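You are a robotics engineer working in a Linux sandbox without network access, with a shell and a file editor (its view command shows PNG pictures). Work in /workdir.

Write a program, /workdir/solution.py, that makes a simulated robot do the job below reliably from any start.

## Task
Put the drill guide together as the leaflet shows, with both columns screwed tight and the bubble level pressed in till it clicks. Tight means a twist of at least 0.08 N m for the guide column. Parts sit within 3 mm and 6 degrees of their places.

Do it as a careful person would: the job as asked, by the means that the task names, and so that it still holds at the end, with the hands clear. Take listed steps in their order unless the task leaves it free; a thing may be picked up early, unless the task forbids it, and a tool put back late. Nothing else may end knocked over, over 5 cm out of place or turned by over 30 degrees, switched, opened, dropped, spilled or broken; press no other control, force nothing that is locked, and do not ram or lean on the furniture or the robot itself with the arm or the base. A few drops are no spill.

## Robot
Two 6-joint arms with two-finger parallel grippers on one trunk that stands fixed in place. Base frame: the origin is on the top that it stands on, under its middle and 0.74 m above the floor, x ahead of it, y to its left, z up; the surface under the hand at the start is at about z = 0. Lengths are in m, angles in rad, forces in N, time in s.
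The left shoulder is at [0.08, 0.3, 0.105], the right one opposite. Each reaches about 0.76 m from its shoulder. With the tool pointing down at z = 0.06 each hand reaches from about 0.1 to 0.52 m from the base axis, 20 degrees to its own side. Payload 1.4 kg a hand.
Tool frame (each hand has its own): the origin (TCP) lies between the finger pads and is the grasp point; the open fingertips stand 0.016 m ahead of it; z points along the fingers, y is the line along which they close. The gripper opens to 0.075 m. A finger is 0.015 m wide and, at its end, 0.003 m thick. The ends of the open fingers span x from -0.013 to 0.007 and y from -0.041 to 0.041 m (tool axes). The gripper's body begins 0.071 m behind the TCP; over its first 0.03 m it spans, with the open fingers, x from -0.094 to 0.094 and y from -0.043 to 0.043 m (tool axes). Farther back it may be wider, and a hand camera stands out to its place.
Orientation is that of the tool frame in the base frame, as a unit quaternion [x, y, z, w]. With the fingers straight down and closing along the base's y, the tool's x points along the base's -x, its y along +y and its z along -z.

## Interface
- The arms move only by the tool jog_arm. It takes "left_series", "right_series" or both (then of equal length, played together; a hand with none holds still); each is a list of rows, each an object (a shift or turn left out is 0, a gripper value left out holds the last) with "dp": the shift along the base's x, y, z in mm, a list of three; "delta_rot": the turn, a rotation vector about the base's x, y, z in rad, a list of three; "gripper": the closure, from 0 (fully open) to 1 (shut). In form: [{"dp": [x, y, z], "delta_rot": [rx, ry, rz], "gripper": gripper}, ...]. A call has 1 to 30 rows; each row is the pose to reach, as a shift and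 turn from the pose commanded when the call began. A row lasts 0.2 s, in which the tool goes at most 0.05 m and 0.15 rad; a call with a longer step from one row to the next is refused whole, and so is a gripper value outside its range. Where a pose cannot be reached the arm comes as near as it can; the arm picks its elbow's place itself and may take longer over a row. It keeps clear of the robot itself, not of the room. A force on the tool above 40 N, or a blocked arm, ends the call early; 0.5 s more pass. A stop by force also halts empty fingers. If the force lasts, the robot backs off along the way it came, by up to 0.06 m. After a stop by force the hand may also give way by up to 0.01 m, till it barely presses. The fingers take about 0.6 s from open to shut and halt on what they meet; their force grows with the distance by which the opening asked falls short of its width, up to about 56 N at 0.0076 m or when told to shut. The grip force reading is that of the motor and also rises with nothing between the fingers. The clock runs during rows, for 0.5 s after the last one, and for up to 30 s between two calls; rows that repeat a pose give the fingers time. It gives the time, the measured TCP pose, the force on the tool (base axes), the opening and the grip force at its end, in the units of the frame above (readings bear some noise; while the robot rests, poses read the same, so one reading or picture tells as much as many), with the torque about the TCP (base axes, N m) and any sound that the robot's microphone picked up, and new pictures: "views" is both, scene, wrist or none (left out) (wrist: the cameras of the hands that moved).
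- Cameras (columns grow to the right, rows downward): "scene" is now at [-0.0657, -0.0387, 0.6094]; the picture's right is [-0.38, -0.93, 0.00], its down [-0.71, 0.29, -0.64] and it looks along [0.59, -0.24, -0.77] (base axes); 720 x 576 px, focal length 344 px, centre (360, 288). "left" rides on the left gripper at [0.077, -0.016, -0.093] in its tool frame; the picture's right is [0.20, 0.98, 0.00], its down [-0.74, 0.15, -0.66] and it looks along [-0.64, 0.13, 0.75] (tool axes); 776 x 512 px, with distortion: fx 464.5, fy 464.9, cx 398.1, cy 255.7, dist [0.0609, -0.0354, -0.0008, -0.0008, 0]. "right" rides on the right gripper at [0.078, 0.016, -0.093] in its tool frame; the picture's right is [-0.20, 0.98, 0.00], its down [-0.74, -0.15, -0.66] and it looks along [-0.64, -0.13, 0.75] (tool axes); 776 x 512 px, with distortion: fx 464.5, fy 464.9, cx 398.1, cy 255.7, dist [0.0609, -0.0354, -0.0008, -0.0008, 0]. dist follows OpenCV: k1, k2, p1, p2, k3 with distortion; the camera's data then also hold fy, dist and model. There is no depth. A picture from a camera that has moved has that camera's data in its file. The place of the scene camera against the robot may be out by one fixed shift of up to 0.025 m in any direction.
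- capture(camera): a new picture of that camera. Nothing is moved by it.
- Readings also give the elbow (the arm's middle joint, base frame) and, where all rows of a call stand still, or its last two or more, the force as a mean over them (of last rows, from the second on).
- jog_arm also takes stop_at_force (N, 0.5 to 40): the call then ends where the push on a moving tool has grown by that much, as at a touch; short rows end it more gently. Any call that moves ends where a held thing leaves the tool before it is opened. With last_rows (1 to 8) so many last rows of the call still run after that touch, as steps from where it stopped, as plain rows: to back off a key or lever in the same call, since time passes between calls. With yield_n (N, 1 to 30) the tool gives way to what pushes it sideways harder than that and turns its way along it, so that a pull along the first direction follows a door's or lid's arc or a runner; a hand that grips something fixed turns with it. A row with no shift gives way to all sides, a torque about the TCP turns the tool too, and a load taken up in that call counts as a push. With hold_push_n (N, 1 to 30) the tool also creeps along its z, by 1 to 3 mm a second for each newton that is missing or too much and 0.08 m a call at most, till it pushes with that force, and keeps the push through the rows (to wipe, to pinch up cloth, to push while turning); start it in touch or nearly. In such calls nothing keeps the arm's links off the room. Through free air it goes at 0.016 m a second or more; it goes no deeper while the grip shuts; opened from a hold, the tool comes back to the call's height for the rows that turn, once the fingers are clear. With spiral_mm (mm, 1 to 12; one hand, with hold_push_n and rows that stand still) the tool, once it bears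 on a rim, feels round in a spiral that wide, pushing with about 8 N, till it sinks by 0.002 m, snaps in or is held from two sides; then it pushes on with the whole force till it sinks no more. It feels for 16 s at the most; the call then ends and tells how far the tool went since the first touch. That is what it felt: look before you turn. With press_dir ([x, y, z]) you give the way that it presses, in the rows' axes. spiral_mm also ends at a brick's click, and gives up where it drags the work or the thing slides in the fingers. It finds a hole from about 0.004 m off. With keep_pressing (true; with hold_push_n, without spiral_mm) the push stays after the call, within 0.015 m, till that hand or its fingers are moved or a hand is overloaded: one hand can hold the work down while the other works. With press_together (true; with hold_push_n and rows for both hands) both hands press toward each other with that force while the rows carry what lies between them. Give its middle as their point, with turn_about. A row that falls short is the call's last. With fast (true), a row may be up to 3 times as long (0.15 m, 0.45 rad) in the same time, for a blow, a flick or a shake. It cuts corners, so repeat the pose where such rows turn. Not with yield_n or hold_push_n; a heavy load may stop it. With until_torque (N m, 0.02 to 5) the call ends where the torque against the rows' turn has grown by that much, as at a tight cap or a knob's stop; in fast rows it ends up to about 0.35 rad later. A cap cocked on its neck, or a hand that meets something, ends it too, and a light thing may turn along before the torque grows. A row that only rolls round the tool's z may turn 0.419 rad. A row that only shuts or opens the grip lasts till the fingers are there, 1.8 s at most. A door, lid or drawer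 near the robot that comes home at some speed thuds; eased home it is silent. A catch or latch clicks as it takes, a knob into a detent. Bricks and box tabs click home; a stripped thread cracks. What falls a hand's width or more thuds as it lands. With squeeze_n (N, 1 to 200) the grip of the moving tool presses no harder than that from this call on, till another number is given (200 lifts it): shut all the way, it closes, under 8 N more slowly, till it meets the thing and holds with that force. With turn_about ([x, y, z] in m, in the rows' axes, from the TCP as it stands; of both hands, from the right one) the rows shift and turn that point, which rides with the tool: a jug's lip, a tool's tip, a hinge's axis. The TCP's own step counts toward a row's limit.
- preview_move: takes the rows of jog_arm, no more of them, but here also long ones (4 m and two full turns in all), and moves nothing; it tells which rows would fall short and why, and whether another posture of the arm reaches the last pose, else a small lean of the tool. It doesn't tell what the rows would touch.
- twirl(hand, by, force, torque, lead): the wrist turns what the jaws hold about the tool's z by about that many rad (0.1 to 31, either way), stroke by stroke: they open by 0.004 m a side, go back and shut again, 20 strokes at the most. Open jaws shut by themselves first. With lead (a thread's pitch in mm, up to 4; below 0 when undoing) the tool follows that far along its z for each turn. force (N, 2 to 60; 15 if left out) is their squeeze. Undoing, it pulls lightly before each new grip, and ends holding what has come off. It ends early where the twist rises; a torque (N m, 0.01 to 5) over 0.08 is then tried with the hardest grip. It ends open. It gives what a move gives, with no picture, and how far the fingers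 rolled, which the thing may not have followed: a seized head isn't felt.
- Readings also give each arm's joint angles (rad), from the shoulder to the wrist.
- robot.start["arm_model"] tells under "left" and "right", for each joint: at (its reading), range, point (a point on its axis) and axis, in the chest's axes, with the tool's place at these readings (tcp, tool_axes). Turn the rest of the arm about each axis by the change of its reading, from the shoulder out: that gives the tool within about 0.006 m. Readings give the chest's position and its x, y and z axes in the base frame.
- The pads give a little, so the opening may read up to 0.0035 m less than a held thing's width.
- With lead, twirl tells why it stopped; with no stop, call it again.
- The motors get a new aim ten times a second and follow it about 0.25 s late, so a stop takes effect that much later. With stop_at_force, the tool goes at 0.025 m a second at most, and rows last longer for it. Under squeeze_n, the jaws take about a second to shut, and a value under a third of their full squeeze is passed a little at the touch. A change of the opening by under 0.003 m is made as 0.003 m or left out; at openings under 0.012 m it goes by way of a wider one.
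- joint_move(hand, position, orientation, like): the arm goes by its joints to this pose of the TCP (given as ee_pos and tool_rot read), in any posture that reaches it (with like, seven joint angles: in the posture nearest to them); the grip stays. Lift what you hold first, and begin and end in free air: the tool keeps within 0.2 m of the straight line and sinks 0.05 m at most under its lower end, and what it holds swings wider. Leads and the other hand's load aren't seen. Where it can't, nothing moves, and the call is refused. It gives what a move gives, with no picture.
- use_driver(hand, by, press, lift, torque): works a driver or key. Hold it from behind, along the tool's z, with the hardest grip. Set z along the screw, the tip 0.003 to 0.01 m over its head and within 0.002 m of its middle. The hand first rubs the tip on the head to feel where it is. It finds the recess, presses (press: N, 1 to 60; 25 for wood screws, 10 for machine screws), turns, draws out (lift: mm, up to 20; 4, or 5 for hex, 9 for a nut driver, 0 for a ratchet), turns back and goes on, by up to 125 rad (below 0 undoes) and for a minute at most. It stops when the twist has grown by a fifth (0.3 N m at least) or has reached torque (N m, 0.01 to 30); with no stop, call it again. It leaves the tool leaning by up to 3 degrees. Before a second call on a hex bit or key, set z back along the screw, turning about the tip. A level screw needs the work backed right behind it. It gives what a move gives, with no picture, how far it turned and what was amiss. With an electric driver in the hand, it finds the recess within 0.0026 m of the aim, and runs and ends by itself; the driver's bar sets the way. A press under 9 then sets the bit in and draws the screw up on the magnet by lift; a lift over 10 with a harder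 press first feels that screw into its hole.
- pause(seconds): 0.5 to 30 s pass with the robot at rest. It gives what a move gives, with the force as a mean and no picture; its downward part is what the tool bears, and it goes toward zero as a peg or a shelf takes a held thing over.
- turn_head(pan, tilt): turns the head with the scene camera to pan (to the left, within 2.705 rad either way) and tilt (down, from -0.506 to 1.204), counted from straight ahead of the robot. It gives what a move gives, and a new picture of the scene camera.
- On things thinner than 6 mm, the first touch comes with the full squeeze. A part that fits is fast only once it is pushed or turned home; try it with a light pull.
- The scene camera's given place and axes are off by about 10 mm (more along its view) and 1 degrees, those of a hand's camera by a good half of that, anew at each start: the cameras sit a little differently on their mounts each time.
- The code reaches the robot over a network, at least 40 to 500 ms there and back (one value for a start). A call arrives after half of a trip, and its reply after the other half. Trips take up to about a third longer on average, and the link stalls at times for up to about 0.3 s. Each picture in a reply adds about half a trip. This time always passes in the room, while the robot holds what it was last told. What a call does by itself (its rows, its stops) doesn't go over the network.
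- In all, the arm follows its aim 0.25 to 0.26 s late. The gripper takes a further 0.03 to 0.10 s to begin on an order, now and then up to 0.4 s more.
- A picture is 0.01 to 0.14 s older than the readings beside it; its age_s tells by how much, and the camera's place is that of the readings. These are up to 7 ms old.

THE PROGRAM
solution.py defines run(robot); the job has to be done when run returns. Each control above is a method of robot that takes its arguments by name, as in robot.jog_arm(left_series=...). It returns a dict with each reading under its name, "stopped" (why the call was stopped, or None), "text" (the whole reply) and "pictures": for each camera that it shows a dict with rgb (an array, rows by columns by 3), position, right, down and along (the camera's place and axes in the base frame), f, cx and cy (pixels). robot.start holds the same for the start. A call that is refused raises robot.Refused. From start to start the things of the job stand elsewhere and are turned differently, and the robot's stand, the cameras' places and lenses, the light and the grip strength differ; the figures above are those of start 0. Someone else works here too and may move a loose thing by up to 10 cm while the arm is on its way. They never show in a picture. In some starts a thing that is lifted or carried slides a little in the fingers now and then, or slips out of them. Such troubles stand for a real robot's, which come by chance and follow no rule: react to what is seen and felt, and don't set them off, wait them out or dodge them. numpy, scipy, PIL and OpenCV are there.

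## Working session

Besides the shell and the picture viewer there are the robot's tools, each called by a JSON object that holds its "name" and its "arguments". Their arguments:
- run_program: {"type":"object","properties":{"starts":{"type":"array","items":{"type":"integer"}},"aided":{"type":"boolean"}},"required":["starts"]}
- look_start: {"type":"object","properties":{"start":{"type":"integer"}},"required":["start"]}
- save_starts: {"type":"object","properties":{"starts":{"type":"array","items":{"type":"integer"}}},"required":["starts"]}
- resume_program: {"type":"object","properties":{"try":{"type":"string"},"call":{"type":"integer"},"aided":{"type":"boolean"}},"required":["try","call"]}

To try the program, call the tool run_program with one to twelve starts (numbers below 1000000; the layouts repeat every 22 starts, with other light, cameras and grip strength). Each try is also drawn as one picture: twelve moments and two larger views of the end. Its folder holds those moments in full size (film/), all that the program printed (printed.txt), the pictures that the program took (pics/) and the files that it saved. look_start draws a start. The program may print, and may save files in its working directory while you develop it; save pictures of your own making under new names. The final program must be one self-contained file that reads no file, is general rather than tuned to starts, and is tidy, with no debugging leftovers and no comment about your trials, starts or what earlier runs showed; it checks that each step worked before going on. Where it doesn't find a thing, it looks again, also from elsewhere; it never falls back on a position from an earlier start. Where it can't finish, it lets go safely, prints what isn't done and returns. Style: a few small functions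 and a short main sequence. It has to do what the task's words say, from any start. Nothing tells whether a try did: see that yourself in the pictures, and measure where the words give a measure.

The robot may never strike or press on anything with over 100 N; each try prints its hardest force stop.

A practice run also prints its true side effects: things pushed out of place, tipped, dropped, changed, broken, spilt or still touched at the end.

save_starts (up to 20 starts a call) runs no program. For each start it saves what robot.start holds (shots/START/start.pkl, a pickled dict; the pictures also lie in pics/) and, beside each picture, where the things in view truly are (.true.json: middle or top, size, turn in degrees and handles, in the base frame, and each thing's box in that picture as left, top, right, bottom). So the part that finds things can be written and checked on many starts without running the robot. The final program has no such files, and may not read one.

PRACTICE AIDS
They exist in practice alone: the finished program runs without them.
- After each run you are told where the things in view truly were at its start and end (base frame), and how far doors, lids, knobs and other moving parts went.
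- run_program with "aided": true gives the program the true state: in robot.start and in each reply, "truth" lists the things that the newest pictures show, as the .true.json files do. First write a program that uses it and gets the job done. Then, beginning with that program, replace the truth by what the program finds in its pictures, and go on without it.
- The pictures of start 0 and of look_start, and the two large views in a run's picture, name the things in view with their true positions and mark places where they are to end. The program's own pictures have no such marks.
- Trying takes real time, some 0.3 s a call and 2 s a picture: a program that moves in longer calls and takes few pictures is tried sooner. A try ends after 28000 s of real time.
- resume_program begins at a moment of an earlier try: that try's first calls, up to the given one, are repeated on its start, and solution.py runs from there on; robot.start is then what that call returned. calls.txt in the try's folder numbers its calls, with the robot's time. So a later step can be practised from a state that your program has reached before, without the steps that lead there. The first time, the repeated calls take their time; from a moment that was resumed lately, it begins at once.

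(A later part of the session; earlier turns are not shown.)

```bash
cd /workdir; cat src/d_vision.py src/e_arm.py
```

```text
# ---------------------------------------------------------------- seeing

WIDE, FINE = (24, 16), (10, 7, 4, 3, 2)


def sample(image, pixels):
    pixels = pixels.astype(np.float32)
    return cv2.remap(image, pixels[..., 0], pixels[..., 1], cv2.INTER_LINEAR, borderMode=cv2.BORDER_REPLICATE)


def doubt(tilt, yaw, across, height):
    """How far a pose may be off in its parent's axes, given in degrees and mm."""
    return np.array([across * MM, across * MM, height * MM, tilt * DEG, tilt * DEG, yaw * DEG]) + 1e-7


class View:
    """An undistorted picture of the hand camera, and the fitting of bodies to it."""

    def __init__(self, picture, camera, fingers):
        self.camera, self.fingers = camera, fingers
        self.focal = np.array([picture["f"], picture.get("fy", picture["f"])])
        self.centre = np.array([picture["cx"], picture["cy"]])
        lens = np.array([[self.focal[0], 0, self.centre[0]], [0, self.focal[1], self.centre[1]], [0, 0, 1]])
        bend = np.array(picture.get("dist", np.zeros(5)))
        rgb = cv2.undistort(picture["rgb"], lens, bend)
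        self.rgb = cv2.GaussianBlur(rgb.astype(np.float32), (0, 0), 0.7)
        self.frame = (cv2.undistort(np.full(rgb.shape[:2], 255, np.uint8), lens, bend) == 255).astype(np.uint8)
        self.frame = cv2.erode(self.frame, np.ones((9, 9)), borderValue=0)
        self.frame[-50:] = 0
        self.clear = self.frame * (1 - self.finger_mask())
        self.support = {}

    def project(self, points):
        return np.clip(points[..., :2] / np.maximum(points[..., 2:], MM) * self.focal + self.centre, -5000, 5000)

    def finger_mask(self):
        mask = np.zeros_like(self.frame)
        for hull in self.fingers.hulls():
            pixels = self.project(carry(inverse(self.camera.local), hull))
            cv2.fillConvexPoly(mask, cv2.convexHull(np.int32(np.round(pixels))), 1)
        return cv2.dilate(mask, np.ones((7, 7)))

    def outline(self, body, others):
        """The body's edge samples that are in sight."""
        eye = self.camera.world[:3, 3]
        rows = body.edges(carry(inverse(body.world), eye))
        if not len(rows):
            return rows
        points = carry(inverse(self.camera.world) @ body.world, rows[:, :3])
        between_fingers = self.fingers.parent in body.chain() and body.name in ("fingers", "column")
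        free = sample(self.frame if between_fingers else self.clear, self.project(points)[None])[0]
        rows = rows[(points[:, 2] > 0.02) & (free > 0)]
        for other in others + [self.fingers] * between_fingers:
            if other is not body and len(rows):
                margin = -0.7 * MM if other.name in ("board", "base") else 0.7 * MM
                rows = rows[~other.hides(eye, carry(body.world, rows[:, :3]), margin)]
        return rows

    def pixels(self, body, rows):
        """Where edge samples lie in the picture, their outward normals, and pixels per metre along them."""
        to_camera = inverse(self.camera.world) @ body.world
        pixels, ahead, outside = (self.project(carry(to_camera, rows[:, :3] + 1e-4 * step))
                                  for step in (0, rows[:, 3:6], rows[:, 6:9]))
        normals = unit((ahead - pixels)[:, ::-1] * (1, -1))
        normals *= np.where(((outside - pixels) * normals).sum(1) < 0, -1, 1)[:, None]
        return pixels, normals, np.linalg.norm(ahead - pixels, axis=1) * 1e4

    def match(self, body, rows, reach):
        """The nearest fitting edge across each sample: its pixel, the normal and a weight."""
        pixels, normals, scale = self.pixels(body, rows)
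        steps = np.arange(-reach - 2, reach + 2.1, 0.5)
        line = pixels[:, None] + normals[:, None] * steps[None, :, None]
        along = normals[:, None, ::-1] * (1, -1)
        if rows[:, 12].any():
            pitch = (rows[:, 12] * scale)[:, None, None]
            profile = np.min([sample(self.rgb, line + k * pitch * along) for k in np.linspace(-0.5, 0.5, 9)], axis=0)
        else:
            profile = np.mean([sample(self.rgb, line + k * along) for k in (-1.5, 0, 1.5)], axis=0)
        rise, steps = profile[:, 2:] - profile[:, :-2], steps[1:-1]
        tinted = np.maximum(np.einsum("ijk,ik->ij", rise, rows[:, 9:12]), 0)
        gleam = gaussian_filter1d(rise.mean(2, keepdims=True), 5, axis=1, mode="nearest")
        slope = np.where(rows[:, 9:12].any(1)[:, None], tinted, 1.5 * np.linalg.norm(rise - gleam, axis=2))
        peaks = (slope[:, 1:-1] >= slope[:, :-2]) & (slope[:, 1:-1] > slope[:, 2:])
        best = (slope[:, 1:-1] * peaks * np.exp(-0.5 * (steps[1:-1] / reach) ** 2)).argmax(1) + 1
        index = np.arange(len(rows))
        before, top, after = (slope[index, best + k] for k in (-1, 0, 1))
        offset = steps[best] + np.clip(0.25 * (before - after) / np.minimum(before - 2 * top + after, -1e-6), -1, 1)
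        contrast = top * peaks[index, best - 1] / (profile[index, best + 1].mean(1) + 20)
        return pixels + normals * offset[:, None], normals, np.clip((contrast - 0.02) / 0.08, 0, 1)

    def misfit(self, body, rows, found, normals, movers):
        """Each sample's distance from its edge in pixels, and how it changes as the movers move."""
        points = carry(body.world, rows[:, :3])
        seen = carry(inverse(self.camera.world), points)
        error = ((self.project(seen) - found) * normals).sum(1)
        pull = normals * self.focal / seen[:, 2:]
        pull = np.c_[pull, -(pull * seen[:, :2]).sum(1) / seen[:, 2]] @ self.camera.world[:3, :3].T
        rates = np.zeros((len(rows), 6 * len(movers)))
        for k, mover in enumerate(movers):
            sign = (mover in body.chain()) - (mover in self.camera.chain())
            if sign:
                axes = mover.world[:3, :3] @ mover.local[:3, :3].T
                rates[:, 6 * k:6 * k + 6] = sign * np.c_[pull @ axes, np.cross(points - mover.world[:3, 3], pull) @ axes]
        return error, rates

    def fit(self, bodies, doubts, reaches, others, also=()):
        """Moves the doubted bodies so that the edges of the bodies lie on those of this picture and any further ones."""
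        movers, views = list(doubts), (self, *also)
        start = [mover.local for mover in movers]
        prior = np.concatenate([doubts[mover] for mover in movers]) ** -2
        shift = np.zeros(len(prior))
        for reach in reaches:
            outlines = [(view, body, view.outline(body, others)) for view in views for body in bodies]
            matches = [(view, body, rows, *view.match(body, rows, reach)) for view, body, rows in outlines if len(rows)]
            spread = max(0.6, reach / 4)
            for _ in range(4):
                stiffness, push = np.diag(prior), prior * shift
                for view, body, rows, found, normals, weight in matches:
                    error, rates = view.misfit(body, rows, found, normals, movers)
                    weight = weight / (spread ** 2 + error ** 2) / (1 + (error / spread / 3) ** 2) / 3
                    stiffness = stiffness + rates.T @ (rates * weight[:, None])
                    push = push + rates.T @ (error * weight)
                shift = shift - np.linalg.solve(stiffness, push)
                for mover, local, step in zip(movers, start, shift.reshape(-1, 6)):
                    mover.local = changed(local, step)
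        for view, body, _ in outlines:
            view.support[body] = 0, 0.0
        for view, body, rows, found, normals, weight in matches:
            hits = (np.abs(view.misfit(body, rows, found, normals, [])[0]) < 1.2) & (weight > 0.1)
            view.support[body] = len(rows), hits.mean()

    def tally(self, bodies):
        """How many of the bodies' samples were in sight in the last fit, and the share that lay on edges."""
        counts, shares = np.array([self.support.get(body, (0, 0.0)) for body in bodies]).T
        return counts.sum(), counts @ shares / max(counts.sum(), 1)

    def shows(self, bodies, share, count=15):
        return (np.array(self.tally(bodies)) >= (count, share)).all()

    def merit(self, bodies):
        count, share = self.tally(bodies)
        return count * (share - 0.7)

    def refit(self, bodies, mover, wide, shifts, others, count):
        """Fits afresh with the mover shifted in each way, and keeps a fit that the picture bears out clearly better."""
        old = best = self.merit(bodies) + 0.1 * self.tally(bodies)[0], mover.local, dict(self.support)
        for shift in shifts:
            mover.local = pose(shift) @ old[1]
            self.fit(bodies, {mover: wide}, WIDE + FINE, others)
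            if self.merit(bodies) > best[0] and self.shows(bodies, 0.62, count):
                best = self.merit(bodies), mover.local, dict(self.support)
        _, mover.local, self.support = best
        return best is not old

    def keep(self, known):
        """Makes the view stay true when the hand moves on, and blanks out the known parts and the edges of board and base."""
        self.camera, mask = Body("camera", None, self.camera.world), np.zeros_like(self.clear)
        for body in known:
            for block in body.blocks * (body.name not in ("board", "base")):
                corners = np.r_[block.rim + block.low * UP, block.rim + block.high * UP]
                corners = carry(inverse(self.camera.world) @ body.world, corners)
                if corners[:, 2].min() > 0.02:
                    cv2.fillConvexPoly(mask, cv2.convexHull(np.int32(self.project(corners))), 1)
            rows = self.outline(body, known)
            pixels, normals, scale = self.pixels(body, rows)
            for pixel, along in zip(pixels, normals[:, ::-1] * (1, -1) * scale[:, None] * body.blocks[0].gap / 2):
                cv2.line(mask, *(np.int32(pixel + side * along) for side in (1, -1)), 1)
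        self.clear = self.clear * (1 - cv2.dilate(mask, np.ones((5, 5))))

    def scan(self, body, stances, spots, step):
        """The body in each stance on the spots where its outline parts the colours well, with scores, best first."""
        shade = cv2.GaussianBlur(np.log(self.rgb + 12), (0, 0), 1.5)
        eye, to_camera = self.camera.world[:3, 3], inverse(self.camera.world)
        spots = spots[(np.abs(self.project(carry(to_camera, spots)) - self.centre) < 1.2 * self.centre).all(1)]
        tiles, found = np.round(spots[:, :2] / 0.04), []
        for tile in np.unique(tiles, axis=0):
            near = spots[(tiles == tile).all(1)]
            for stance in stances:
                rows = body.edges(carry(inverse(stance), eye - near.mean(0)))
                rows = rows[rows[:, 9:12].any(1) | (body.name in ("column", "spindle"))]
                rows = rows[::max(1, len(rows) // 50)]
                points, along = carry(stance, rows[:, :3]), rows[:, 3:6] @ stance[:3, :3].T
                across = unit(np.cross(along, points + near.mean(0) - eye))
                across *= np.sign((across * (rows[:, 6:9] @ stance[:3, :3].T)).sum(1))[:, None]
                inside, outside = (self.project(carry(to_camera, points + side * step * across + near[:, None]))
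                                   for side in (-0.8, 0.8))
                seen = np.prod([sample(self.clear, at) for at in (inside, outside, (inside + outside) / 2)], axis=0)
                contrast = sample(shade, outside) - sample(shade, inside)
                gain = np.where(rows[:, 9:12].any(1), (contrast * rows[:, 9:12]).sum(2), 2.5 * contrast.std(2) + 0.4 * np.abs(contrast.mean(2)))
                score = (np.clip(gain / 0.35, -0.5, 1) * seen).sum(1) / (0.6 * seen.sum(1) + 0.4 * len(rows))
                found.append((score.max(), pose(near[score.argmax()]) @ stance))
        return sorted(found, key=first, reverse=True)


# ---------------------------------------------------------------- the arm

JOINTS = [0, 1, 3, 4, 5, 6]
FULL_OPENING = 0.075
CAMERA_BODY = np.array([86, 16, -102]) * MM


# Slices through a finger (mm): tool z, x of its far edge, thickness.
FINGER_SLICES = ((14, -7, 3), (10, -10, 3.5), (5, -15, 4.5), (0, -19, 5.5), (-6, -25, 6.5), (-12, -30, 7.5),
                 (-20, -37, 11), (-30, -46, 15), (-40, -58, 19), (-52, -94, 24))


def hand_spheres(opening):
    """Spheres that cover the hand, one per row: centre in the tool's frame, radius."""
    rows = [(x, side * (opening / MM + thick) / 2, z, thick / 2) for z, far, thick in FINGER_SLICES for side in (1, -1)
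            for x in np.linspace(6 - thick / 2, far + thick / 2, int((6 - far) / max(thick / 2, 4)) + 1)]
    rails = [(x, y, -83, 12) for x in np.linspace(-82, 0, 8) for y in np.linspace(-33, 33, 7)]
    wrist = [(-44, 0, z, 33) for z in range(-110, -200, -20)] + [(-44, 0, -220, 50)]
    camera = [(x, 12, x / 6 - 118, 9) for x in range(-10, 70, 12)] + [(86, 16, -102, 24)]
    return np.array(rows + rails + wrist + camera) * MM


class Linkage:
    """The right arm's joints, and how the true pose of the tool differs from the read one."""

    def __init__(self, start):
        model, chest = start["arm_model"]["right"], np.array(start["chest position"])
        self.zero, self.limits = np.array(model["at"])[JOINTS], np.array(model["range"])[JOINTS]
        self.points, self.axes = np.array(model["point"])[JOINTS] + chest, unit(np.array(model["axis"])[JOINTS])
        self.tool = pose(model["tcp"] + chest, Rotation.from_matrix(np.array(model["tool_axes"]).T).as_matrix())
        self.offsets, self.rest, self.learnt_at = np.zeros(6), np.zeros(6), np.zeros(6)
        self.weight, self.evidence = np.diag(np.r_[[3 * DEG] * 6, 0.03, 0.03, 0.01] ** -2), np.zeros(9)

    def forward(self, angles):
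        """The tool's pose, a point on each joint's axis, and how the tool shifts and turns with each joint."""
        link, points, axes = np.eye(4), [], []
        for point, axis, angle in zip(self.points, self.axes, angles - self.zero):
            points.append(carry(link, point))
            axes.append(link[:3, :3] @ axis)
            turn = rotation(axis * angle)
            link = link @ pose(point - turn @ point, turn)
        tool = link @ self.tool
        return tool, points, np.c_[np.cross(axes, tool[:3, 3] - points), axes].T

    def error(self, angles):
        return self.forward(angles)[2] @ self.offsets + self.rest

    def learn(self, angles, error, sure):
        """Takes in a seen error; a sure one also tells of the offset in each joint and in the map."""
        rates = self.forward(angles)[2]
        if sure:
            effects = np.c_[rates, np.eye(6, 3)]
            news = min(1, np.abs(angles - self.learnt_at).max() / 0.3 + 0.05)
            weighted = news * effects.T / doubt(0.6, 0.6, 2, 2) ** 2
            self.weight, self.evidence = self.weight + weighted @ effects, self.evidence + weighted @ error
            self.offsets, self.learnt_at = np.linalg.solve(self.weight, self.evidence)[:6], angles
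        self.rest = error - rates @ self.offsets

    def solve(self, goal, angles):
        """Joint angles for a true pose and their least distance from a limit, below zero if out of reach."""
        for _ in range(40):
            tool, points, rates = self.forward(angles)
            miss = change(changed(tool, rates @ self.offsets + self.rest), goal)
            if np.abs(miss).max() < 1e-4:
                upper_arm = np.linspace(points[1], points[2], 20)
                room = np.linalg.norm(upper_arm - carry(tool, CAMERA_BODY), axis=1).min() - 0.04
                return angles, min(*(angles - self.limits[:, 0]), *(self.limits[:, 1] - angles), 6 * room)
            step = np.linalg.solve(rates.T @ rates + 1e-5 * np.eye(6), rates.T @ miss)
            angles = angles + step * min(1, 0.4 / np.abs(step).max())
            angles[5] = (angles[5] + np.pi) % (2 * np.pi) - np.pi
        return angles, -1.0


class Arm:
    """Moves the right hand. `tool` is its true pose: the reading, corrected by what the pictures showed."""

    def __init__(self, robot):
        self.robot, self.linkage, self.clicks = robot, Linkage(robot.start), 0
        self.tool = Body("tool")
        self.fingers = Fingers("fingers", self.tool)
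        self.take(robot.start)
        picture = robot.start["pictures"]["right"]
        axes = Rotation.from_matrix(np.array([picture["right"], picture["down"], picture["along"]]).T)
        self.camera = Body("camera", self.tool, inverse(self.read) @ pose(picture["position"], axes.as_matrix()))

    def take(self, reply):
        self.reply = reply
        self.read = pose(reply["right_ee_pos"], Rotation.from_quat(reply["right_tool_rot"]).as_matrix())
        self.angles = np.array(reply["right_joint angles"])[JOINTS]
        self.clicks += "snap" in reply.get("text", "")
        self.fingers.adjust(reply["right_width"])
        self.tool.local = changed(self.read, self.linkage.error(self.angles))

    def learn(self, sure):
        self.linkage.learn(self.angles, change(self.read, self.tool.local), sure)

    def picture(self):
        return View(self.robot.capture(camera="right")["pictures"]["right"], self.camera, self.fingers)

    def jog(self, rows, **options):
        self.take(self.robot.jog_arm(right_series=rows, **options))
        return not self.reply["stopped"]

    def swing(self, goal, share):
        """The pose that the tool passes when all joints turn evenly towards the goal."""
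        angles = self.linkage.solve(goal, self.angles)[0]
        return self.linkage.forward(self.angles + share * (angles - self.angles))[0]

    def follow(self, goals):
        """How the true poses will read, and how near the joints come to a limit: below zero if out of reach."""
        angles, least, readings = self.angles, np.inf, []
        for goal in goals:
            angles, margin = self.linkage.solve(goal, angles)
            readings.append(changed(goal, -self.linkage.error(angles)))
            least = min(least, margin)
            if least < 0:
                break
        return readings, least

    def leeway(self, goals):
        return self.follow(goals)[1]

    @staticmethod
    def rows(start, readings):
        steps = [change(start, reading) for reading in readings]
        return [{"dp": list(step[:3] / MM), "delta_rot": list(step[3:])} for step in steps]

    def clears_body(self, goals):
        """Whether the robot would take these true poses without meeting itself."""
        rows = self.rows(self.read, self.follow(goals)[0])
        return "robot's body" not in self.robot.preview_move(right_series=rows)["text"]

    def move(self, *goals, stride=0.025, **options):
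        """Takes the tool through true poses; tells whether nothing stopped it."""
        poses = [self.tool.world]
        for goal in goals:
            poses += line(poses[-1], goal, stride)
        readings, leeway = self.follow(poses[1:])
        if leeway < 0:
            raise Trouble("a pose is out of reach")
        readings.insert(0, self.read)
        for first in range(0, len(readings) - 1, 29):
            rows = self.rows(readings[first], readings[first + 1:first + 30])
            if not self.jog(rows + rows[-1:], **options):
                return False
        return True

    def shift(self, vector, **options):
        return self.move(pose(vector) @ self.tool.world, **options)

    def open(self, width):
        self.jog([{"gripper": float(np.clip(1 - width / FULL_OPENING, 0, 1))}] * 2)

    def grip(self, force):
        self.jog([{"gripper": 1.0}] * 4, squeeze_n=force)
```

```bash
cd /workdir; cat src/f_cell.py src/g_find.py
```

```text
# ---------------------------------------------------------------- hand and eye together

BERTH = 16 * MM
STAR = np.r_[np.zeros((1, 3)), np.eye(3), -np.eye(3)]

# How far a part may shift along and turn about the tool's axes while it is held fast, and when it has slid.
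HELD_FAST = np.r_[np.array([0.4, 0.15, 0.4]) * MM, np.array([0.3, 0.7, 0.3]) * DEG]
SLID = np.r_[np.array([3.5, 0.25, 3.5]) * MM, np.array([0.5, 6, 0.5]) * DEG]


class Cell:
    """The arm and the kit, and what is known of them."""

    def __init__(self, robot):
        self.arm, self.kit = Arm(robot), Kit()
        self.pads = Body("pads", self.arm.tool)
        self.wanted, self.held, self.lost, self.grasp = None, None, None, None
        self.dice = np.random.default_rng(0)

    def known(self):
        return [body for body in self.kit.bodies if body is not self.lost]

    def look(self, wide=False, doubts=()):
        """Takes a picture and brings the hand, the base, the wanted part and the doubted ones into line with it."""
        arm, kit = self.arm, self.kit
        view, known = arm.picture(), self.known()
        scenery = [body for body in known if body is not self.held]
        movable = [body for body in scenery if body in (kit.base, self.wanted) and body.parent is kit.board]
        loose = {body: doubt(1, 2, 1, 0.5) if body.stray else doubt(0, 0.5, 0.7, 0) for body in movable}
        loose[arm.tool] = doubt(0.8, 0.8, 4, 3) if wide else doubt(0.6, 0.6, 2, 2)
        loose.update(doubts)
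        if wide:
            view.fit(scenery, {arm.tool: loose[arm.tool]}, WIDE, known)
        view.fit(scenery, loose, FINE, known)
        if not view.shows(scenery, 0.68):
            view.refit(scenery, arm.tool, doubt(1, 1, 4, 4), 8 * MM * STAR, known, 80)
        for body in movable:
            count = 60 if body is kit.base else 20
            if not view.shows([body], 0.55) and view.refit([body], body, doubt(0, 5, 6, 0), STAR[:1], known, count):
                view.fit(scenery, loose, FINE, known)
        arm.learn(sure=view.shows(scenery, 0.68, 120))
        if self.held:
            self.watch(view, wide)
        return view

    def watch(self, view, wide):
        """Finds how the part lies in the fingers now, as it may have turned or slid."""
        self.pads.local = self.grasp
        view.fit([self.held], {self.pads: HELD_FAST}, FINE, self.kit.bodies)
        if wide or not view.shows([self.held], 0.7):
            spare = carry(self.held.world, self.held.skin())[:, 2].max() - self.arm.tool.world[2, 3] + 10 * MM
            drops = np.outer(np.arange(0, max(spare * wide, MM), 6 * MM), -self.arm.tool.world[2, :3])
            if view.refit([self.held], self.pads, SLID, drops, self.kit.bodies, 20):
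                self.grasp = self.pads.local

    def clasp(self, part, point, across):
        """Ties a part to the hand, with its gripped point midway between the pads and square to them."""
        local = inverse(self.arm.tool.world) @ part.world
        self.grasp = self.pads.local = pose(carry(local, point) * (1, 0, 1))
        square = rotation(np.cross(local[:3, :3] @ across, (0, 1, 0))) @ local[:3, :3]
        self.held, part.parent, part.local = part, self.pads, pose(-square @ point, square)

    def in_hand(self):
        return inverse(self.arm.tool.world) @ self.held.world

    def spheres(self):
        """Spheres that cover the hand and what it holds."""
        spheres = hand_spheres(self.arm.fingers.width)
        if self.held:
            return np.r_[spheres, np.pad(carry(self.in_hand(), self.held.skin()), ((0, 0), (0, 1)))]
        return spheres

    def near(self, tool, spread):
        """A random pose near the given one, mostly higher and nearer to the arm."""
        upright_load = self.held and self.held.world[2, 2] > 0.9
        lean = 0 if upright_load else self.dice.uniform(-2, 6) * spread
        turn = rotation(self.dice.normal(0, 5 * spread) * UP) @ tool[:3, :3] @ rotation((0, -lean, 0))
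        return pose(tool[:3, 3] + self.dice.normal((-0.3, -0.5, 0.6), 1.0) * spread, turn)

    def route(self, goal):
        """A way to the goal that is in reach and gives everything a berth, grown from both ends."""
        spheres, ends = self.spheres(), np.array([self.arm.tool.world, goal])
        gaps = self.kit.clearance(ends, spheres, [self.held])

        def free(start, end):
            poses = np.array(line(start, end, 0.008))
            away = np.linalg.norm(poses[:, None, :3, 3] - ends[:, :3, 3], axis=2)
            need = np.minimum(BERTH, (gaps - MM + 0.15 * away).min(1))
            return (self.kit.clearance(poses, spheres, [self.held]) >= need).all() and self.arm.leeway(poses[::-2]) > 0.02

        trees, sample = ([[ends[0]]], [[ends[1]]]), goal
        for count in range(600):
            ways = [min(tree, key=lambda way: np.dot(apart(way[-1], sample), (1, 0.1))) for tree in trees]
            links = [free(way[-1], sample) for way in ways]
            if all(links):
                way, short = ways[0] + [sample] + ways[1][::-1], [ends[0]]
                while len(way) > 1:
                    way = way[next((k for k in range(len(way) - 1, 1, -1) if free(way[0], way[k])), 1):]
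                    short.append(way[0])
                return short[1:]
            for tree, way, link in zip(trees, ways, links):
                tree += [way + [sample]] * int(link)
            start, end = (tree[self.dice.integers(len(tree))][-1] for tree in trees)
            share = self.dice.choice([0, 0.25, 0.5, 0.75, 1])
            centre = self.arm.swing(goal, share) if count % 2 else between(start, end, share)
            sample = self.near(centre, min(0.05, 0.02 + count * MM))
        raise Trouble("no clear way was found")

    def travel(self, goal):
        for waypoint in self.route(goal):
            if not self.arm.move(waypoint):
                raise Trouble("the arm was stopped on its way")
        return self.look(wide=True)

    def ease(self, tools, opening, ignore):
        """How well tool poses suit, from 1 at best to below 0: by reach and by the room round the hand."""
        reach = self.arm.leeway(tools) / 0.25
        if reach < 0:
            return -9
        spheres = hand_spheres(opening)
        tips = spheres[:, 2] > -15 * MM
        at_tips, behind = (self.kit.clearance(tools, spheres[chosen], ignore).min() / MM for chosen in (tips, ~tips))
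        return min(1, reach, behind / 12, (at_tips + 10) / 12, at_tips / 2 + 0.5)


# ---------------------------------------------------------------- finding things

# Tool poses from which the board is first looked at: place, azimuth, lean.
SURVEY = (((0.41, -0.13, 0.12), 80, 10), ((0.35, -0.16, 0.12), 85, 5), ((0.26, -0.18, 0.12), 85, 5))
# Points on and round the board (mm) at which a search looks, each along an azimuth.
SWEEP = ((0, -80, 80), (-190, -60, 80), (190, -70, 60), (190, 70, 60), (0, 100, 80), (-190, 80, 80),
         (-130, -160, 10), (120, -160, 10), (-290, 0, 100), (300, -20, 20))


def grid(middle, span, step):
    ticks = np.arange(-int(span / step), int(span / step) + 1) * step
    return middle + np.stack(np.meshgrid(ticks, ticks, [0.0]), -1).reshape(-1, 3)


def locate(cell, mover, turns):
    """Finds the base in a new picture and moves the mover, itself or the board, to match."""
    arm, base = cell.arm, cell.kit.base
    view = arm.picture()
    stances = [upright(0, 0, 0, heading(base.world) + turn * DEG) for turn in range(-turns, turns + 1, 4)]
    ahead = carry(arm.tool.world, (-0.04, 0, 0.1))
    found = view.scan(base, stances, grid(np.r_[ahead[:2], BOARD_TOP * MM], 0.2, 5 * MM), 5 * MM)[0][1]
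    mover.attach(mover.parent, found @ inverse(base.world) @ mover.world)
    view.fit([base], {arm.tool: doubt(4, 4, 4, 4), mover: doubt(0, 3, 10, 0)}, WIDE + FINE, [])
    arm.learn(sure=False)
    return view.shows([base], 0.5, 60)


def survey(cell):
    """Fits the camera's mount to the fingers, finds the board by the base, and looks along it."""
    arm, board = cell.arm, cell.kit.board
    poses = [pose(place, aim(azimuth * DEG, lean * DEG)) for place, azimuth, lean in SURVEY]
    arm.move(pose((0.40, -0.22, 0.13), aim(60 * DEG, 10 * DEG)), poses[0])
    arm.picture().fit([arm.fingers], {arm.camera: doubt(0.5, 0.5, 6, 6)}, (40, 30) + WIDE + FINE, [])
    for tool in poses:
        arm.move(tool)
        board.local = np.eye(4)
        if locate(cell, board, 12):
            break
    else:
        raise Trouble("the base was not found")
    for tool in poses:
        arm.move(tool)
        cell.look(wide=True)


def glance(cell, point, azimuth=80):
    """Looks at the point, about along the azimuth, from a free pose that shows it beyond the fingertips."""
    options, camera = [], cell.arm.camera.local[:3, 3]
    for turn in (0, 20, -20, 45, -45, 70, -70):
        for height, lean in ((0.12, 0), (0.13, 10), (0.15, 20), (0.18, 30), (0.22, 40)):
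            turned = aim((azimuth + turn) * DEG, lean * DEG)
            sight = turned @ (-0.42, 0, 0.91)
            back = (height + turned[2] @ camera - point[2]) / sight[2]
            tool = pose(point + back * sight - turned @ camera, turned)
            room = cell.kit.clearance([tool], cell.spheres(), [cell.held])[0] / 0.025
            options.append((min(1, cell.arm.leeway([tool]) / 0.15, room) - abs(turn) / 150 - lean / 100, tool))
    view = cell.travel(max(options, key=first)[1])
    view.keep(cell.known())
    return view


def check_base(cell):
    """Makes sure of where the base is, as it or the whole board may have been moved."""
    kit = cell.kit
    for azimuth in (80, 40, 100):
        view = glance(cell, kit.base.middle, azimuth)
        if view.shows([kit.base], 0.55, 40):
            return
        locate(cell, kit.base if view.shows([kit.board], 0.6) else kit.board, 60)
    raise Trouble("the base was not found")


def flipped(part, frame):
    return frame @ pose(part.size[1] * UP, rotation((np.pi, 0, 0)))


def stances(part):
    """The ways in which the part can stand, lie or lean, with its middle over the origin."""
    radius, height = part.size
    if part.name == "carriage":
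        return [upright(0, 0, 0, yaw * DEG) for yaw in range(-90, 90, 5)]
    turns = np.arange(0, np.pi * (1 if part.name in ("pin", "spring", "column") else 2), min(0.4, 12 * MM / height))
    frames = [np.eye(4), flipped(part, np.eye(4))]
    for slope in np.array([0, 1, -1]) * np.arcsin(min(0.7, 45 * MM / height)):
        middle = (radius * np.cos(slope) + height / 2 * abs(np.sin(slope))) * UP
        frames += [pose(middle, lying(turn) @ rotation((0, slope, 0))) @ pose(-height / 2 * UP) for turn in turns]
    return frames


def alike(one, other):
    distance, angle = apart(one, other)
    return distance < 20 * MM and angle < 15 * DEG


def candidates(cell, part, view, middle, span, count):
    """Resting poses round the middle that the view suggests for the part."""
    spots = grid(middle, span, 3 * MM)
    spots = spots[carry(inverse(cell.kit.board.world), spots)[:, 1] < (LEAFLET_FOOT + 15) * MM]
    spots[:, 2] = cell.kit.floor(spots)
    chosen = []
    for _, frame in view.scan(part, stances(part), spots, 3 * MM):
        if len(chosen) < count and not any(alike(frame, other) for other in chosen):
            chosen.append(frame)
    return chosen


def match(cell, part, start, views):
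    """Fits the part to the views from a pose; gives how well they bear it out, from 0 to 1, and the pose."""
    pivot = Body("pivot", None, pose(carry(start, part.size[1] / 2 * UP)))
    part.attach(pivot, start)
    views[0].fit([part], {pivot: doubt(8, 6, 6, 6)}, WIDE[2 - len(views):] + FINE, cell.known(), views[1:])
    part.attach(cell.kit.board)
    counts, shares = np.array([view.tally([part]) for view in views]).T
    contrasts = [view.scan(part, [pose(-part.middle) @ part.world], part.middle[None], 2 * MM) for view in views]
    contrast = np.mean([found[0][0] if found else 0 for found in contrasts])
    skin = carry(part.world, part.skin())
    buried = (cell.kit.floor(skin) - skin[:, 2] > 4 * MM).mean() * (part.world[2, 2] < 0.97)
    return (counts @ shares / (counts.sum() + 10) + contrast) / 2 - buried, part.world


def polish(cell, part, starts, views):
    """The best match from any of the starts, tried also along the part's axis and with its ends swapped."""
    best = max((match(cell, part, start, views) for start in starts), key=first)
    if part.name == "carriage":
        return best
    starts = [best[1] @ pose(share * part.size[1] * UP) for share in (0, 0.08, -0.08, 0.16, -0.16, 0.3, -0.3)]
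    best = max((match(cell, part, start, views) for start in starts), key=first)
    ends = []
    for start in (best[1], flipped(part, best[1])):
        score, frame = match(cell, part, start, views)
        ends.append((sum(view.merit([part]) for view in views) + 3 * frame[2, 2], score, frame))
    return max(ends, key=first)[1:]


def standard(part, frame):
    """The same rest with the axes that the grasps expect: x downward, and of two like ends the handier as the top."""
    if part.name == "carriage":
        return frame @ upright(0, 0, 0, np.pi * (abs(heading(frame) - 0.2) > np.pi / 2))
    if part.name in ("pin", "spring") and frame[:3, 2] @ (0.3, -0.6, 1) < 0:
        frame = flipped(part, frame)
    return frame @ upright(0, 0, 0, np.arctan2(-frame[2, 1], -frame[2, 0]))


def find(cell, part, guesses):
    """Looks for the part where it was last and then all round the board, till two views bear it out."""
    kit, below = cell.kit, part.middle * (1, 1, 0) + 0.025 * UP
    points = [(carry(kit.board.world, (x * MM, y * MM, 0.02)), azimuth) for x, y, azimuth in SWEEP]
    points = [(below, 80)] + sorted(points, key=lambda point: np.linalg.norm(point[0] - below))
    cell.lost, best, tried = part, (0.0, guesses[0]), []
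    for point, azimuth in points:
        part.attach(kit.board, best[1])
        view = glance(cell, point, azimuth)
        starts = guesses + candidates(cell, part, view, point, 0.2, 8)
        matches = [match(cell, part, start, [view]) for start in starts]
        score, frame = max(matches, key=lambda found: found[0] - 0.2 * sum(alike(found[1], old) for old in tried))
        if score > 0.45:
            tried.append(frame)
            part.attach(kit.board, frame)
            views = [glance(cell, part.middle, azimuth) for azimuth in (20, 90)]
            starts = [start for view in views for start in candidates(cell, part, view, part.middle, 0.04, 4)]
            best = max(best, polish(cell, part, [frame] + guesses + starts, views), key=first)
        if best[0] > 0.65:
            break
    part.attach(kit.board, standard(part, best[1]))
    if best[0] < 0.5:
        raise Trouble(f"the {part.name} was not found")
    cell.lost, part.stray = None, True
```

```bash
cd /workdir; cat src/h_grasp.py src/i_steps.py src/z_main.py
```

```text
# ---------------------------------------------------------------- choosing grasps

# In mm, degrees and N: the point gripped on the part, its place ahead of the tool's origin, the leans of the tool that
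# suit, the part's width, the squeeze, the lift that frees it from its packing, and where it is gripped when it lies.
Grip = namedtuple("Grip", "point depth leans width force lift sides")
GRIPS = {"bushing": Grip((0, 0, 23.5), 9, (5, 12, 20), 25, 30, 25, (24, 20)),
         "pin": Grip((0, 0, 33), 6, (15, 20, 25), 12, 30, 30, (31, 21, 11)),
         "level": Grip((0, 0, 13), 10, (20, 25), 18, 30, 20, (11, 6)),
         "column": Grip((0, 0, 72.5), 15, (22, 26, 30), 16, 35, 25, (65, 45, 85, 105)),
         "spring": Grip((0, 0, 54), 6, (45, 50), 23, 20, 25, (45, 60, 30, 15)),
         "carriage": Grip((-36, 0, 17), 6, (32, 36), 38, 55, 20, ()),
         "spindle": Grip((0, 0, 110), 7, (55, 58, 62), 19, 40, 64, (110, 77))}

# A place in the base's frame, in mm: where, the height of the part's foot as it enters, as it is let go and at home,
# and the part's axes there if they matter.
Seat = namedtuple("Seat", "at mouth rest home turn", defaults=[None])
ASIDE = Seat((85, -105), 0, 0, 0, np.eye(3))
FREE_SPOTS = ((-40, -122, 0), (-60, -122, 0), (-42, -30, PLATE_TOP))
HOVER = 18
BACK = np.array([0.65, 0.0, -0.76])


def hold(grip, azimuth, lean):
    """The tool's pose in the frame of the part that it grips."""
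    return pose(np.array(grip.point) * MM, aim(azimuth * DEG, lean * DEG)) @ pose((MM, 0, -grip.depth * MM))


def backed(tool, distance):
    """The tool's pose drawn back along its camera's line of sight, always rising a little."""
    return pose(np.maximum(tool[:3, :3] @ BACK, (-1, -1, 0.15)) * distance * MM) @ tool


def opening(part):
    return (GRIPS[part.name].width + (12 if part.stray else 17)) * MM


def seated(cell, seat, height):
    return cell.kit.base.world @ pose(np.array([*seat.at, height]) * MM, np.eye(3) if seat.turn is None else seat.turn)


def unspun(grasp):
    """The turn of a rod about its own axis that makes the fingers point towards its x."""
    return rotation(-np.arctan2(grasp[1, 2], grasp[0, 2]) * UP)


def side_grips(part):
    """The grips on a rod that lies: the fingertips end just short of its far side."""
    grip = GRIPS[part.name]
    return [grip._replace(point=(0, 0, along), depth=17.5 - grip.width / 2, leans=(55, 52, 58, 62, 68), lift=30,
                          force=grip.force + 15 * (part.name == "column")) for along in grip.sides]


def approaches(cell, part, grip, lean):
    """The ways in from above to the grip and up again, each with its ease."""
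    options = []
    for azimuth in [0] if part.name == "carriage" else range(-180, 180, 10):
        tool = part.world @ hold(grip, azimuth, lean)
        if tool[2, 2] < -0.4 and abs(tool[2, 1]) < 0.55:
            way = [backed(tool, 45), backed(tool, 22), tool, pose(grip.lift * MM * UP) @ tool]
            odd = abs(np.arctan2(-tool[0, 1], tool[1, 1]) / DEG - 75) / (1500 if part.stray else 500) + abs(tool[2, 1]) / 2
            options.append((cell.ease(way, opening(part), [part]) - odd, way))
    return options


def best_turn(cell, part, grasp, seat):
    """How well the grasp suits at the seat, and the seat turned so that the hand has most room."""
    axis = seated(cell, seat, 100)[None, :3, 3]
    around = [body for body in cell.kit.bodies if body is part or body.name == "column" and body.distance(axis) < 0]
    options = []
    for azimuth in range(-30, 121, 10) if seat.turn is None else [75]:
        turned = seat._replace(turn=rotation(azimuth * DEG * UP) @ unspun(grasp)) if seat.turn is None else seat
        above, down = (seated(cell, turned, height) @ grasp for height in (seat.mouth + HOVER, seat.rest))
        ease = cell.ease([above, down, backed(down, 25), backed(down, 50)], opening(part), around)
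        options.append((ease - abs(azimuth - 75) / 200, turned))
    return max(options, key=first)


def best_rest(cell, part, grasp):
    """How well the grasp suits for putting the part on a free spot, best upright or else lying the handy way, and that seat."""
    if part.name == "carriage":
        return 1, ASIDE
    radius, height = np.array(part.size) / MM
    balance, skin = max(height / 2, GRIPS[part.name].sides[0]), np.pad(part.skin(), ((0, 0), (0, 1)))
    rests = [(lying(turn * DEG), radius, 0.3 + abs(turn + 65) / 100) for turn in range(-245, 115, 15)]
    rests += [(rotation(turn * DEG * UP), 0, abs(turn - 75) / 400) for turn in range(-180, 180, 15) if part.name != "spindle"]
    options = []
    for x, y, floor in FREE_SPOTS[:2 + (height < 30)]:
        for turn, rise, cost in rests:
            seat = Seat(np.array([x, y]) - balance * turn[:2, 2], *[floor + rise] * 3, turn @ unspun(grasp))
            down = seated(cell, seat, seat.rest) @ grasp
            if down[2, 2] < -0.4 and cell.kit.clearance([seated(cell, seat, seat.rest + 4)], skin, [part])[0] > 3 * MM:
                ease = cell.ease([down, pose(HOVER * MM * UP) @ down, backed(down, 50)], opening(part), [part])
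                options.append((min(3 * ease, 1) - cost - 3 * (ease < -0.2), seat))
    return max(options, key=first, default=(-9, None))


def choose(cell, part, options, least):
    for ease, grip, way in sorted(options, key=first, reverse=True):
        if ease > least and cell.arm.clears_body(way):
            return grip, inverse(part.world) @ way[2]
    return None


def best_grasp(cell, part, seat):
    """The grip and grasp that suit best both where the part is and at its seat, if there are any."""
    options = []
    for order, grip in enumerate([GRIPS[part.name]] + side_grips(part) * part.stray):
        for rank, lean in enumerate(grip.leans):
            ways = [(ease, way) for ease, way in approaches(cell, part, grip, lean) if ease > -0.3]
            there = best_turn(cell, part, hold(grip, 0, lean), seat)[0] if ways else 0
            options += [(min(here, there) + 0.2 * here - 0.05 * order - 0.08 * rank, grip, way) for here, way in ways]
    return choose(cell, part, options, 0 if part.stray and part.name != "carriage" else -0.3)


def best_pinch(cell, part):
    """The grip and grasp that suit best for moving the part to a free spot."""
    options = []
    for order, grip in enumerate(side_grips(part)):
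        for lean in np.outer((1, -1), (10, 25, 40, 55, 70, 90, 110, 125, 145)).ravel():
            here, way = max(approaches(cell, part, grip, lean), key=first, default=(-9, None))
            if here > -0.9:
                there = best_rest(cell, part, inverse(part.world) @ way[2])[0]
                options.append((min(2 * here, 1) + there - 0.1 * order - abs(abs(lean) - 90) / 500, grip, way))
    choice = choose(cell, part, options, -2.5)
    if not choice:
        raise Trouble(f"the hand has no room at the {part.name}")
    return choice


# ---------------------------------------------------------------- taking and fitting parts

NUDGES = ((0, 0), (0, 0), (0, 1.3), (0, -1.3), (1.3, 0), (-1.3, 0), (0, 2.5), (0, -2.5), (1.5, 1.5), (-1.5, -1.5),
          (1.5, -1.5), (-1.5, 1.5))
THREAD_TURNS, PITCH = 4, 1.5


def holds(cell, part):
    return abs(cell.arm.fingers.width / MM - GRIPS[part.name].width) < 4


def check_hold(cell, part):
    if not holds(cell, part):
        raise Trouble(f"the {part.name} is not in the hand")


def placing(cell, seat, height):
    """The tool's pose that puts the held part at that height on the seat's axis."""
    return seated(cell, seat, height) @ inverse(cell.in_hand())


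def foot(cell, part):
    """Where the part's foot is in the base's frame, in mm."""
    return carry(inverse(cell.kit.base.world), part.world[:3, 3]) / MM


def pick(cell, part, grip, grasp):
    """Closes in on the part by sight, grips it and lifts it free."""
    arm = cell.arm
    cell.wanted = part
    arm.open(opening(part))
    cell.travel(backed(part.world @ grasp, 45))
    for distance in (22, 0):
        arm.move(backed(part.world @ grasp, distance), stride=0.012)
        if not cell.look().shows([part], 0.4):
            raise Trouble(f"the {part.name} is not where it was")
    arm.grip(grip.force)
    check_hold(cell, part)
    cell.look(doubts={part: doubt(1, 1, 1, 0.3)})
    cell.clasp(part, np.array(grip.point) * MM, grasp[:3, 1])
    arm.shift(grip.lift * MM * UP, stride=0.012)
    check_hold(cell, part)


def lift(cell, part, height):
    """Raises the part straight up to the height at which it is carried, as far as there is reach and room."""
    arm, rise = cell.arm, 0
    while rise < height - foot(cell, part)[2]:
        higher = [pose((rise + 10) * MM * UP) @ arm.tool.world]
        if arm.leeway(higher) < 0.12 or cell.kit.clearance(higher, cell.spheres(), [part])[0] < 3 * MM:
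            break
        rise += 10
    arm.shift(rise * MM * UP, stride=0.012)
    check_hold(cell, part)
    cell.look(wide=True)


def centre(cell, part, seat, height):
    """Brings the part's foot over the seat at that height."""
    for share in (1, 0.7, 0.7, 0.7, 0.7, 0.7):
        cell.arm.move(between(cell.arm.tool.world, placing(cell, seat, height), share), stride=0.008)
        check_hold(cell, part)
        cell.look()
        if np.linalg.norm(foot(cell, part)[:2] - seat.at) < 0.6:
            return


def lower(cell, part, seat):
    """Lowers the part till it is down or held up; gives how far the hand trails its command, in mm."""
    height, lag = foot(cell, part)[2], 0
    while height > seat.rest + 0.7 and lag < 6:
        step = 8 - lag if height > seat.mouth - 4 else 20
        target = max(height - step, seat.rest - 1.5)
        free = cell.arm.move(placing(cell, seat, target), stride=0.004, stop_at_force=12)
        check_hold(cell, part)
        cell.look()
        height = foot(cell, part)[2]
        lag = max(0, lag + height - target) if free else 6
    return lag


def gauge(cell, column, seat):
    """Stands the column on the plate beside its stud, which tells how far below the fingers its foot is."""
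    beside = seat._replace(at=np.add(seat.at, (0, -18)), mouth=0, rest=0)
    centre(cell, column, beside, foot(cell, column)[2])
    lag = lower(cell, column, beside)
    slide = (foot(cell, column)[2] - PLATE_TOP) * MM
    cell.grasp = cell.pads.local = pose(-slide * cell.arm.tool.world[2, :3]) @ cell.pads.local
    cell.arm.shift((lag + 18) * MM * UP, stride=0.006)
    cell.look()


def carry_over(cell, part, seat):
    """Carries the part to above the seat; gives the seat, turned to suit the grasp."""
    over = np.linalg.norm(foot(cell, part)[:2] - seat.at) < 4 and part.world[2, 2] > 0.99
    if not over:
        lift(cell, part, seat.mouth + HOVER)
    seat = best_turn(cell, part, inverse(cell.in_hand()), seat)[1]
    if not over and seat.mouth > 100 and part.name == "spindle":
        cell.travel(backed(placing(cell, seat, seat.mouth - 40), 110))
    if not over:
        cell.travel(placing(cell, seat, seat.mouth + HOVER))
    return seat


def insert(cell, part, seat):
    """Lowers the part into its seat; where it catches, it is lifted and tried a little to one side."""
    height = seat.mouth
    for count, nudge in enumerate(NUDGES):
        nudged = seat._replace(at=np.add(seat.at, nudge))
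        centre(cell, part, nudged, height + 3)
        lag = lower(cell, part, nudged)
        height = foot(cell, part)[2]
        if height < seat.rest + 2:
            return True
        cell.arm.shift((lag + 10) * MM * UP, stride=0.006)
        cell.look(wide=True)
        if part.name == "column" and count == 0:
            gauge(cell, part, seat)
            height = seat.mouth
    return False


def withdraw(cell, part, loose):
    """Backs the open hand away; tells whether the part is seen to stay where it is."""
    for distance in (25, 25):
        cell.arm.move(backed(cell.arm.tool.world, distance), stride=0.012)
        view = cell.look(doubts={part: loose})
    return view.shows([part], 0.5)


def let_go(cell, part, parent, frame, loose):
    cell.arm.open(opening(part))
    part.attach(parent, frame)
    cell.held = None
    if not withdraw(cell, part, loose):
        raise Trouble(f"the {part.name} is not where it was let go")


def put_down(cell, part):
    """Puts the held part on a free spot."""
    ease, seat = best_rest(cell, part, inverse(cell.in_hand()))
    if ease < -2.5:
        raise Trouble(f"there is no room to put the {part.name} down")
    seat = carry_over(cell, part, seat)
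    centre(cell, part, seat, seat.rest + 6)
    lower(cell, part, seat)
    part.stray = True
    let_go(cell, part, cell.kit.board, standard(part, part.world), doubt(3, 2, 2, 1))


def at_home(cell, part, seat):
    upright_there = part.world[2, 2] > 0.98 and np.linalg.norm(foot(cell, part)[:2] - seat.at) < 3
    return upright_there and abs(foot(cell, part)[2] - seat.home) < 4


def recover(cell, part, seat, taken_from):
    """Gets back to a known state, in which the part is seen in the hand or has been found again."""
    if cell.held and holds(cell, part):
        cell.look(wide=True)
        return
    last, cell.held, cell.lost = part.world, None, part
    part.attach(cell.kit.board)
    cell.arm.open(opening(part))
    away = backed(cell.arm.tool.world, 40)
    if cell.arm.leeway([away]) > 0:
        cell.arm.move(away, stride=0.012)
    fallen = pose(cell.kit.floor(last[None, :3, 3])[0] * UP + last[:3, 3] * (1, 1, 0), last[:3, :3])
    part.attach(cell.kit.board, fallen)
    cell.arm.open(0.06)
    find(cell, part, [fallen, last, taken_from, seated(cell, seat, seat.home)])
    if not cell.look().shows([cell.kit.base], 0.55):
        check_base(cell)


def bring(cell, part, seat):
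    """Puts the part in its seat. If it lies awkwardly it is first laid out anew; if it gets lost it is looked for."""
    taken_from = part.world
    for _ in range(12):
        try:
            if not cell.held:
                if at_home(cell, part, seat):
                    part.attach(cell.kit.base, seated(cell, seat, seat.home))
                    return
                taken_from, choice = part.world, best_grasp(cell, part, seat)
                pick(cell, part, *(choice or best_pinch(cell, part)))
                if not choice:
                    put_down(cell, part)
                    continue
            turned = carry_over(cell, part, seat)
            if insert(cell, part, turned):
                let_go(cell, part, cell.kit.base, seated(cell, turned, seat.home), doubt(0.3, 0.3, 0.1, 0.5))
                return
            put_down(cell, part)
        except Trouble:
            recover(cell, part, seat, taken_from)
    raise Trouble(f"the {part.name} could not be put in its place")


def set_aside(cell, carriage):
    """Moves the carriage to where the hand can take it once the columns stand."""
    bring(cell, carriage, ASIDE)
    carriage.attach(cell.kit.board)


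def fit_level(cell, level):
    """Stands the level in its recess and presses it with the shut fingertips till it clicks."""
    arm, seat = cell.arm, Seat(RECESS, PLATE_TOP, 28, 25.5)
    bring(cell, level, seat)

    def above(height):
        return pose(seated(cell, seat, seat.home + 15.4 + height)[:3, 3], aim(75 * DEG, 0)) @ pose((0, 0, -15.5 * MM))

    arm.open(0.003)
    cell.travel(above(17))
    for _ in range(3):
        arm.move(above(6), stride=0.008)
        cell.look()
        arm.move(above(2), stride=0.008)
        for _ in range(10):
            if arm.clicks or not arm.jog([{"dp": [0, 0, -3]}] * 2):
                break
        arm.move(above(22))
        if arm.clicks:
            level.attach(cell.kit.base, seated(cell, seat, 24.4))
            return
    raise Trouble("the level did not click")


def gripping(column, azimuth):
    return pose(column.world[:3, 3]) @ hold(GRIPS["column"], azimuth, 28)


def stroke(cell, column, force, sweep, **options):
    """Swings the open hand back round the column, grips and turns it clockwise; gives the turn made in degrees."""
    arm = cell.arm

    def azimuth():
        return np.arctan2(*arm.tool.world[1::-1, 2]) / DEG

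    def swing(end):
        return [gripping(column, step) for step in np.linspace(azimuth(), end, 2 + int(abs(end - azimuth()) / 6.5))[1:]]

    arm.move(*swing(80))
    cell.look()
    arm.move(gripping(column, 80), stride=0.008)
    arm.grip(force)
    check_hold(cell, column)
    arm.move(*swing(80 - sweep), **options)
    turned = 80 - azimuth()
    arm.open(0.03)
    return turned


def fit_column(cell, column, at):
    """Runs the column down its stud with a light grip, then tightens it till the twist stops it twice running."""
    bring(cell, column, Seat(at, STUD_TOP, 36, 36))
    cell.travel(backed(gripping(column, 80), 40))
    for _ in range(4 * THREAD_TURNS):
        stroke(cell, column, 15, 90)
        column.local = column.local @ pose(-PITCH / 4 * MM * UP)
    stops = 0
    for _ in range(24):
        stops = stops + 1 if stroke(cell, column, 38, 45, until_torque=0.14) < 20 else 0
        if stops == 2:
            break
    if not withdraw(cell, column, doubt(0, 0, 0, 1)) or stops < 2 or foot(cell, column)[2] > PLATE_TOP + 3:
        raise Trouble("the column is not tight")


# ---------------------------------------------------------------- the job

def steps(cell):
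    """The leaflet's steps in order, each with its name, its function and that function's arguments."""
    parts = cell.kit.parts
    (bushing,), (level,), (carriage,), (spindle,) = (parts[name] for name in ("bushing", "level", "carriage", "spindle"))
    return [("finding the kit", survey),
            ("bushing", bring, bushing, Seat((0, 0), PLATE_TOP, 17.5, 15)),
            *[("fence pin", bring, pin, Seat(at, PLATE_TOP, 16, 16)) for pin, at in zip(parts["pin"], PIN_HOLES)],
            ("bubble level", fit_level, level),
            ("setting the carriage aside", set_aside, carriage),
            *[("column", fit_column, column, at) for column, at in zip(parts["column"], STUDS)],
            *[("spring", bring, spring, Seat(at, 180, 42, PLATE_TOP)) for spring, at in zip(parts["spring"], STUDS)],
            ("carriage", bring, carriage, Seat((0, 0), 180, 100, 100, np.eye(3))),
            ("spindle", bring, spindle, Seat((0, 0), 124, 33, 33))]


def retire(cell):
    """Puts down whatever the hand holds and takes the hand clear of the work."""
    if cell.held and holds(cell, cell.held):
        put_down(cell, cell.held)
    cell.held = None
    cell.arm.open(0.05)
    cell.travel(pose((0.33, -0.26, 0.15), aim(50 * DEG, 25 * DEG)))


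def run(robot):
    cell = Cell(robot)
    left = steps(cell)
    try:
        while left:
            _, step, *arguments = left[0]
            step(cell, *arguments)
            left.pop(0)
    except (Trouble, robot.Refused) as trouble:
        print(f"Stopped because {trouble}. Not done:", ", ".join(step[0] for step in left))
    try:
        retire(cell)
    except (Trouble, robot.Refused) as trouble:
        print(f"The hand could not be taken clear because {trouble}.")
```

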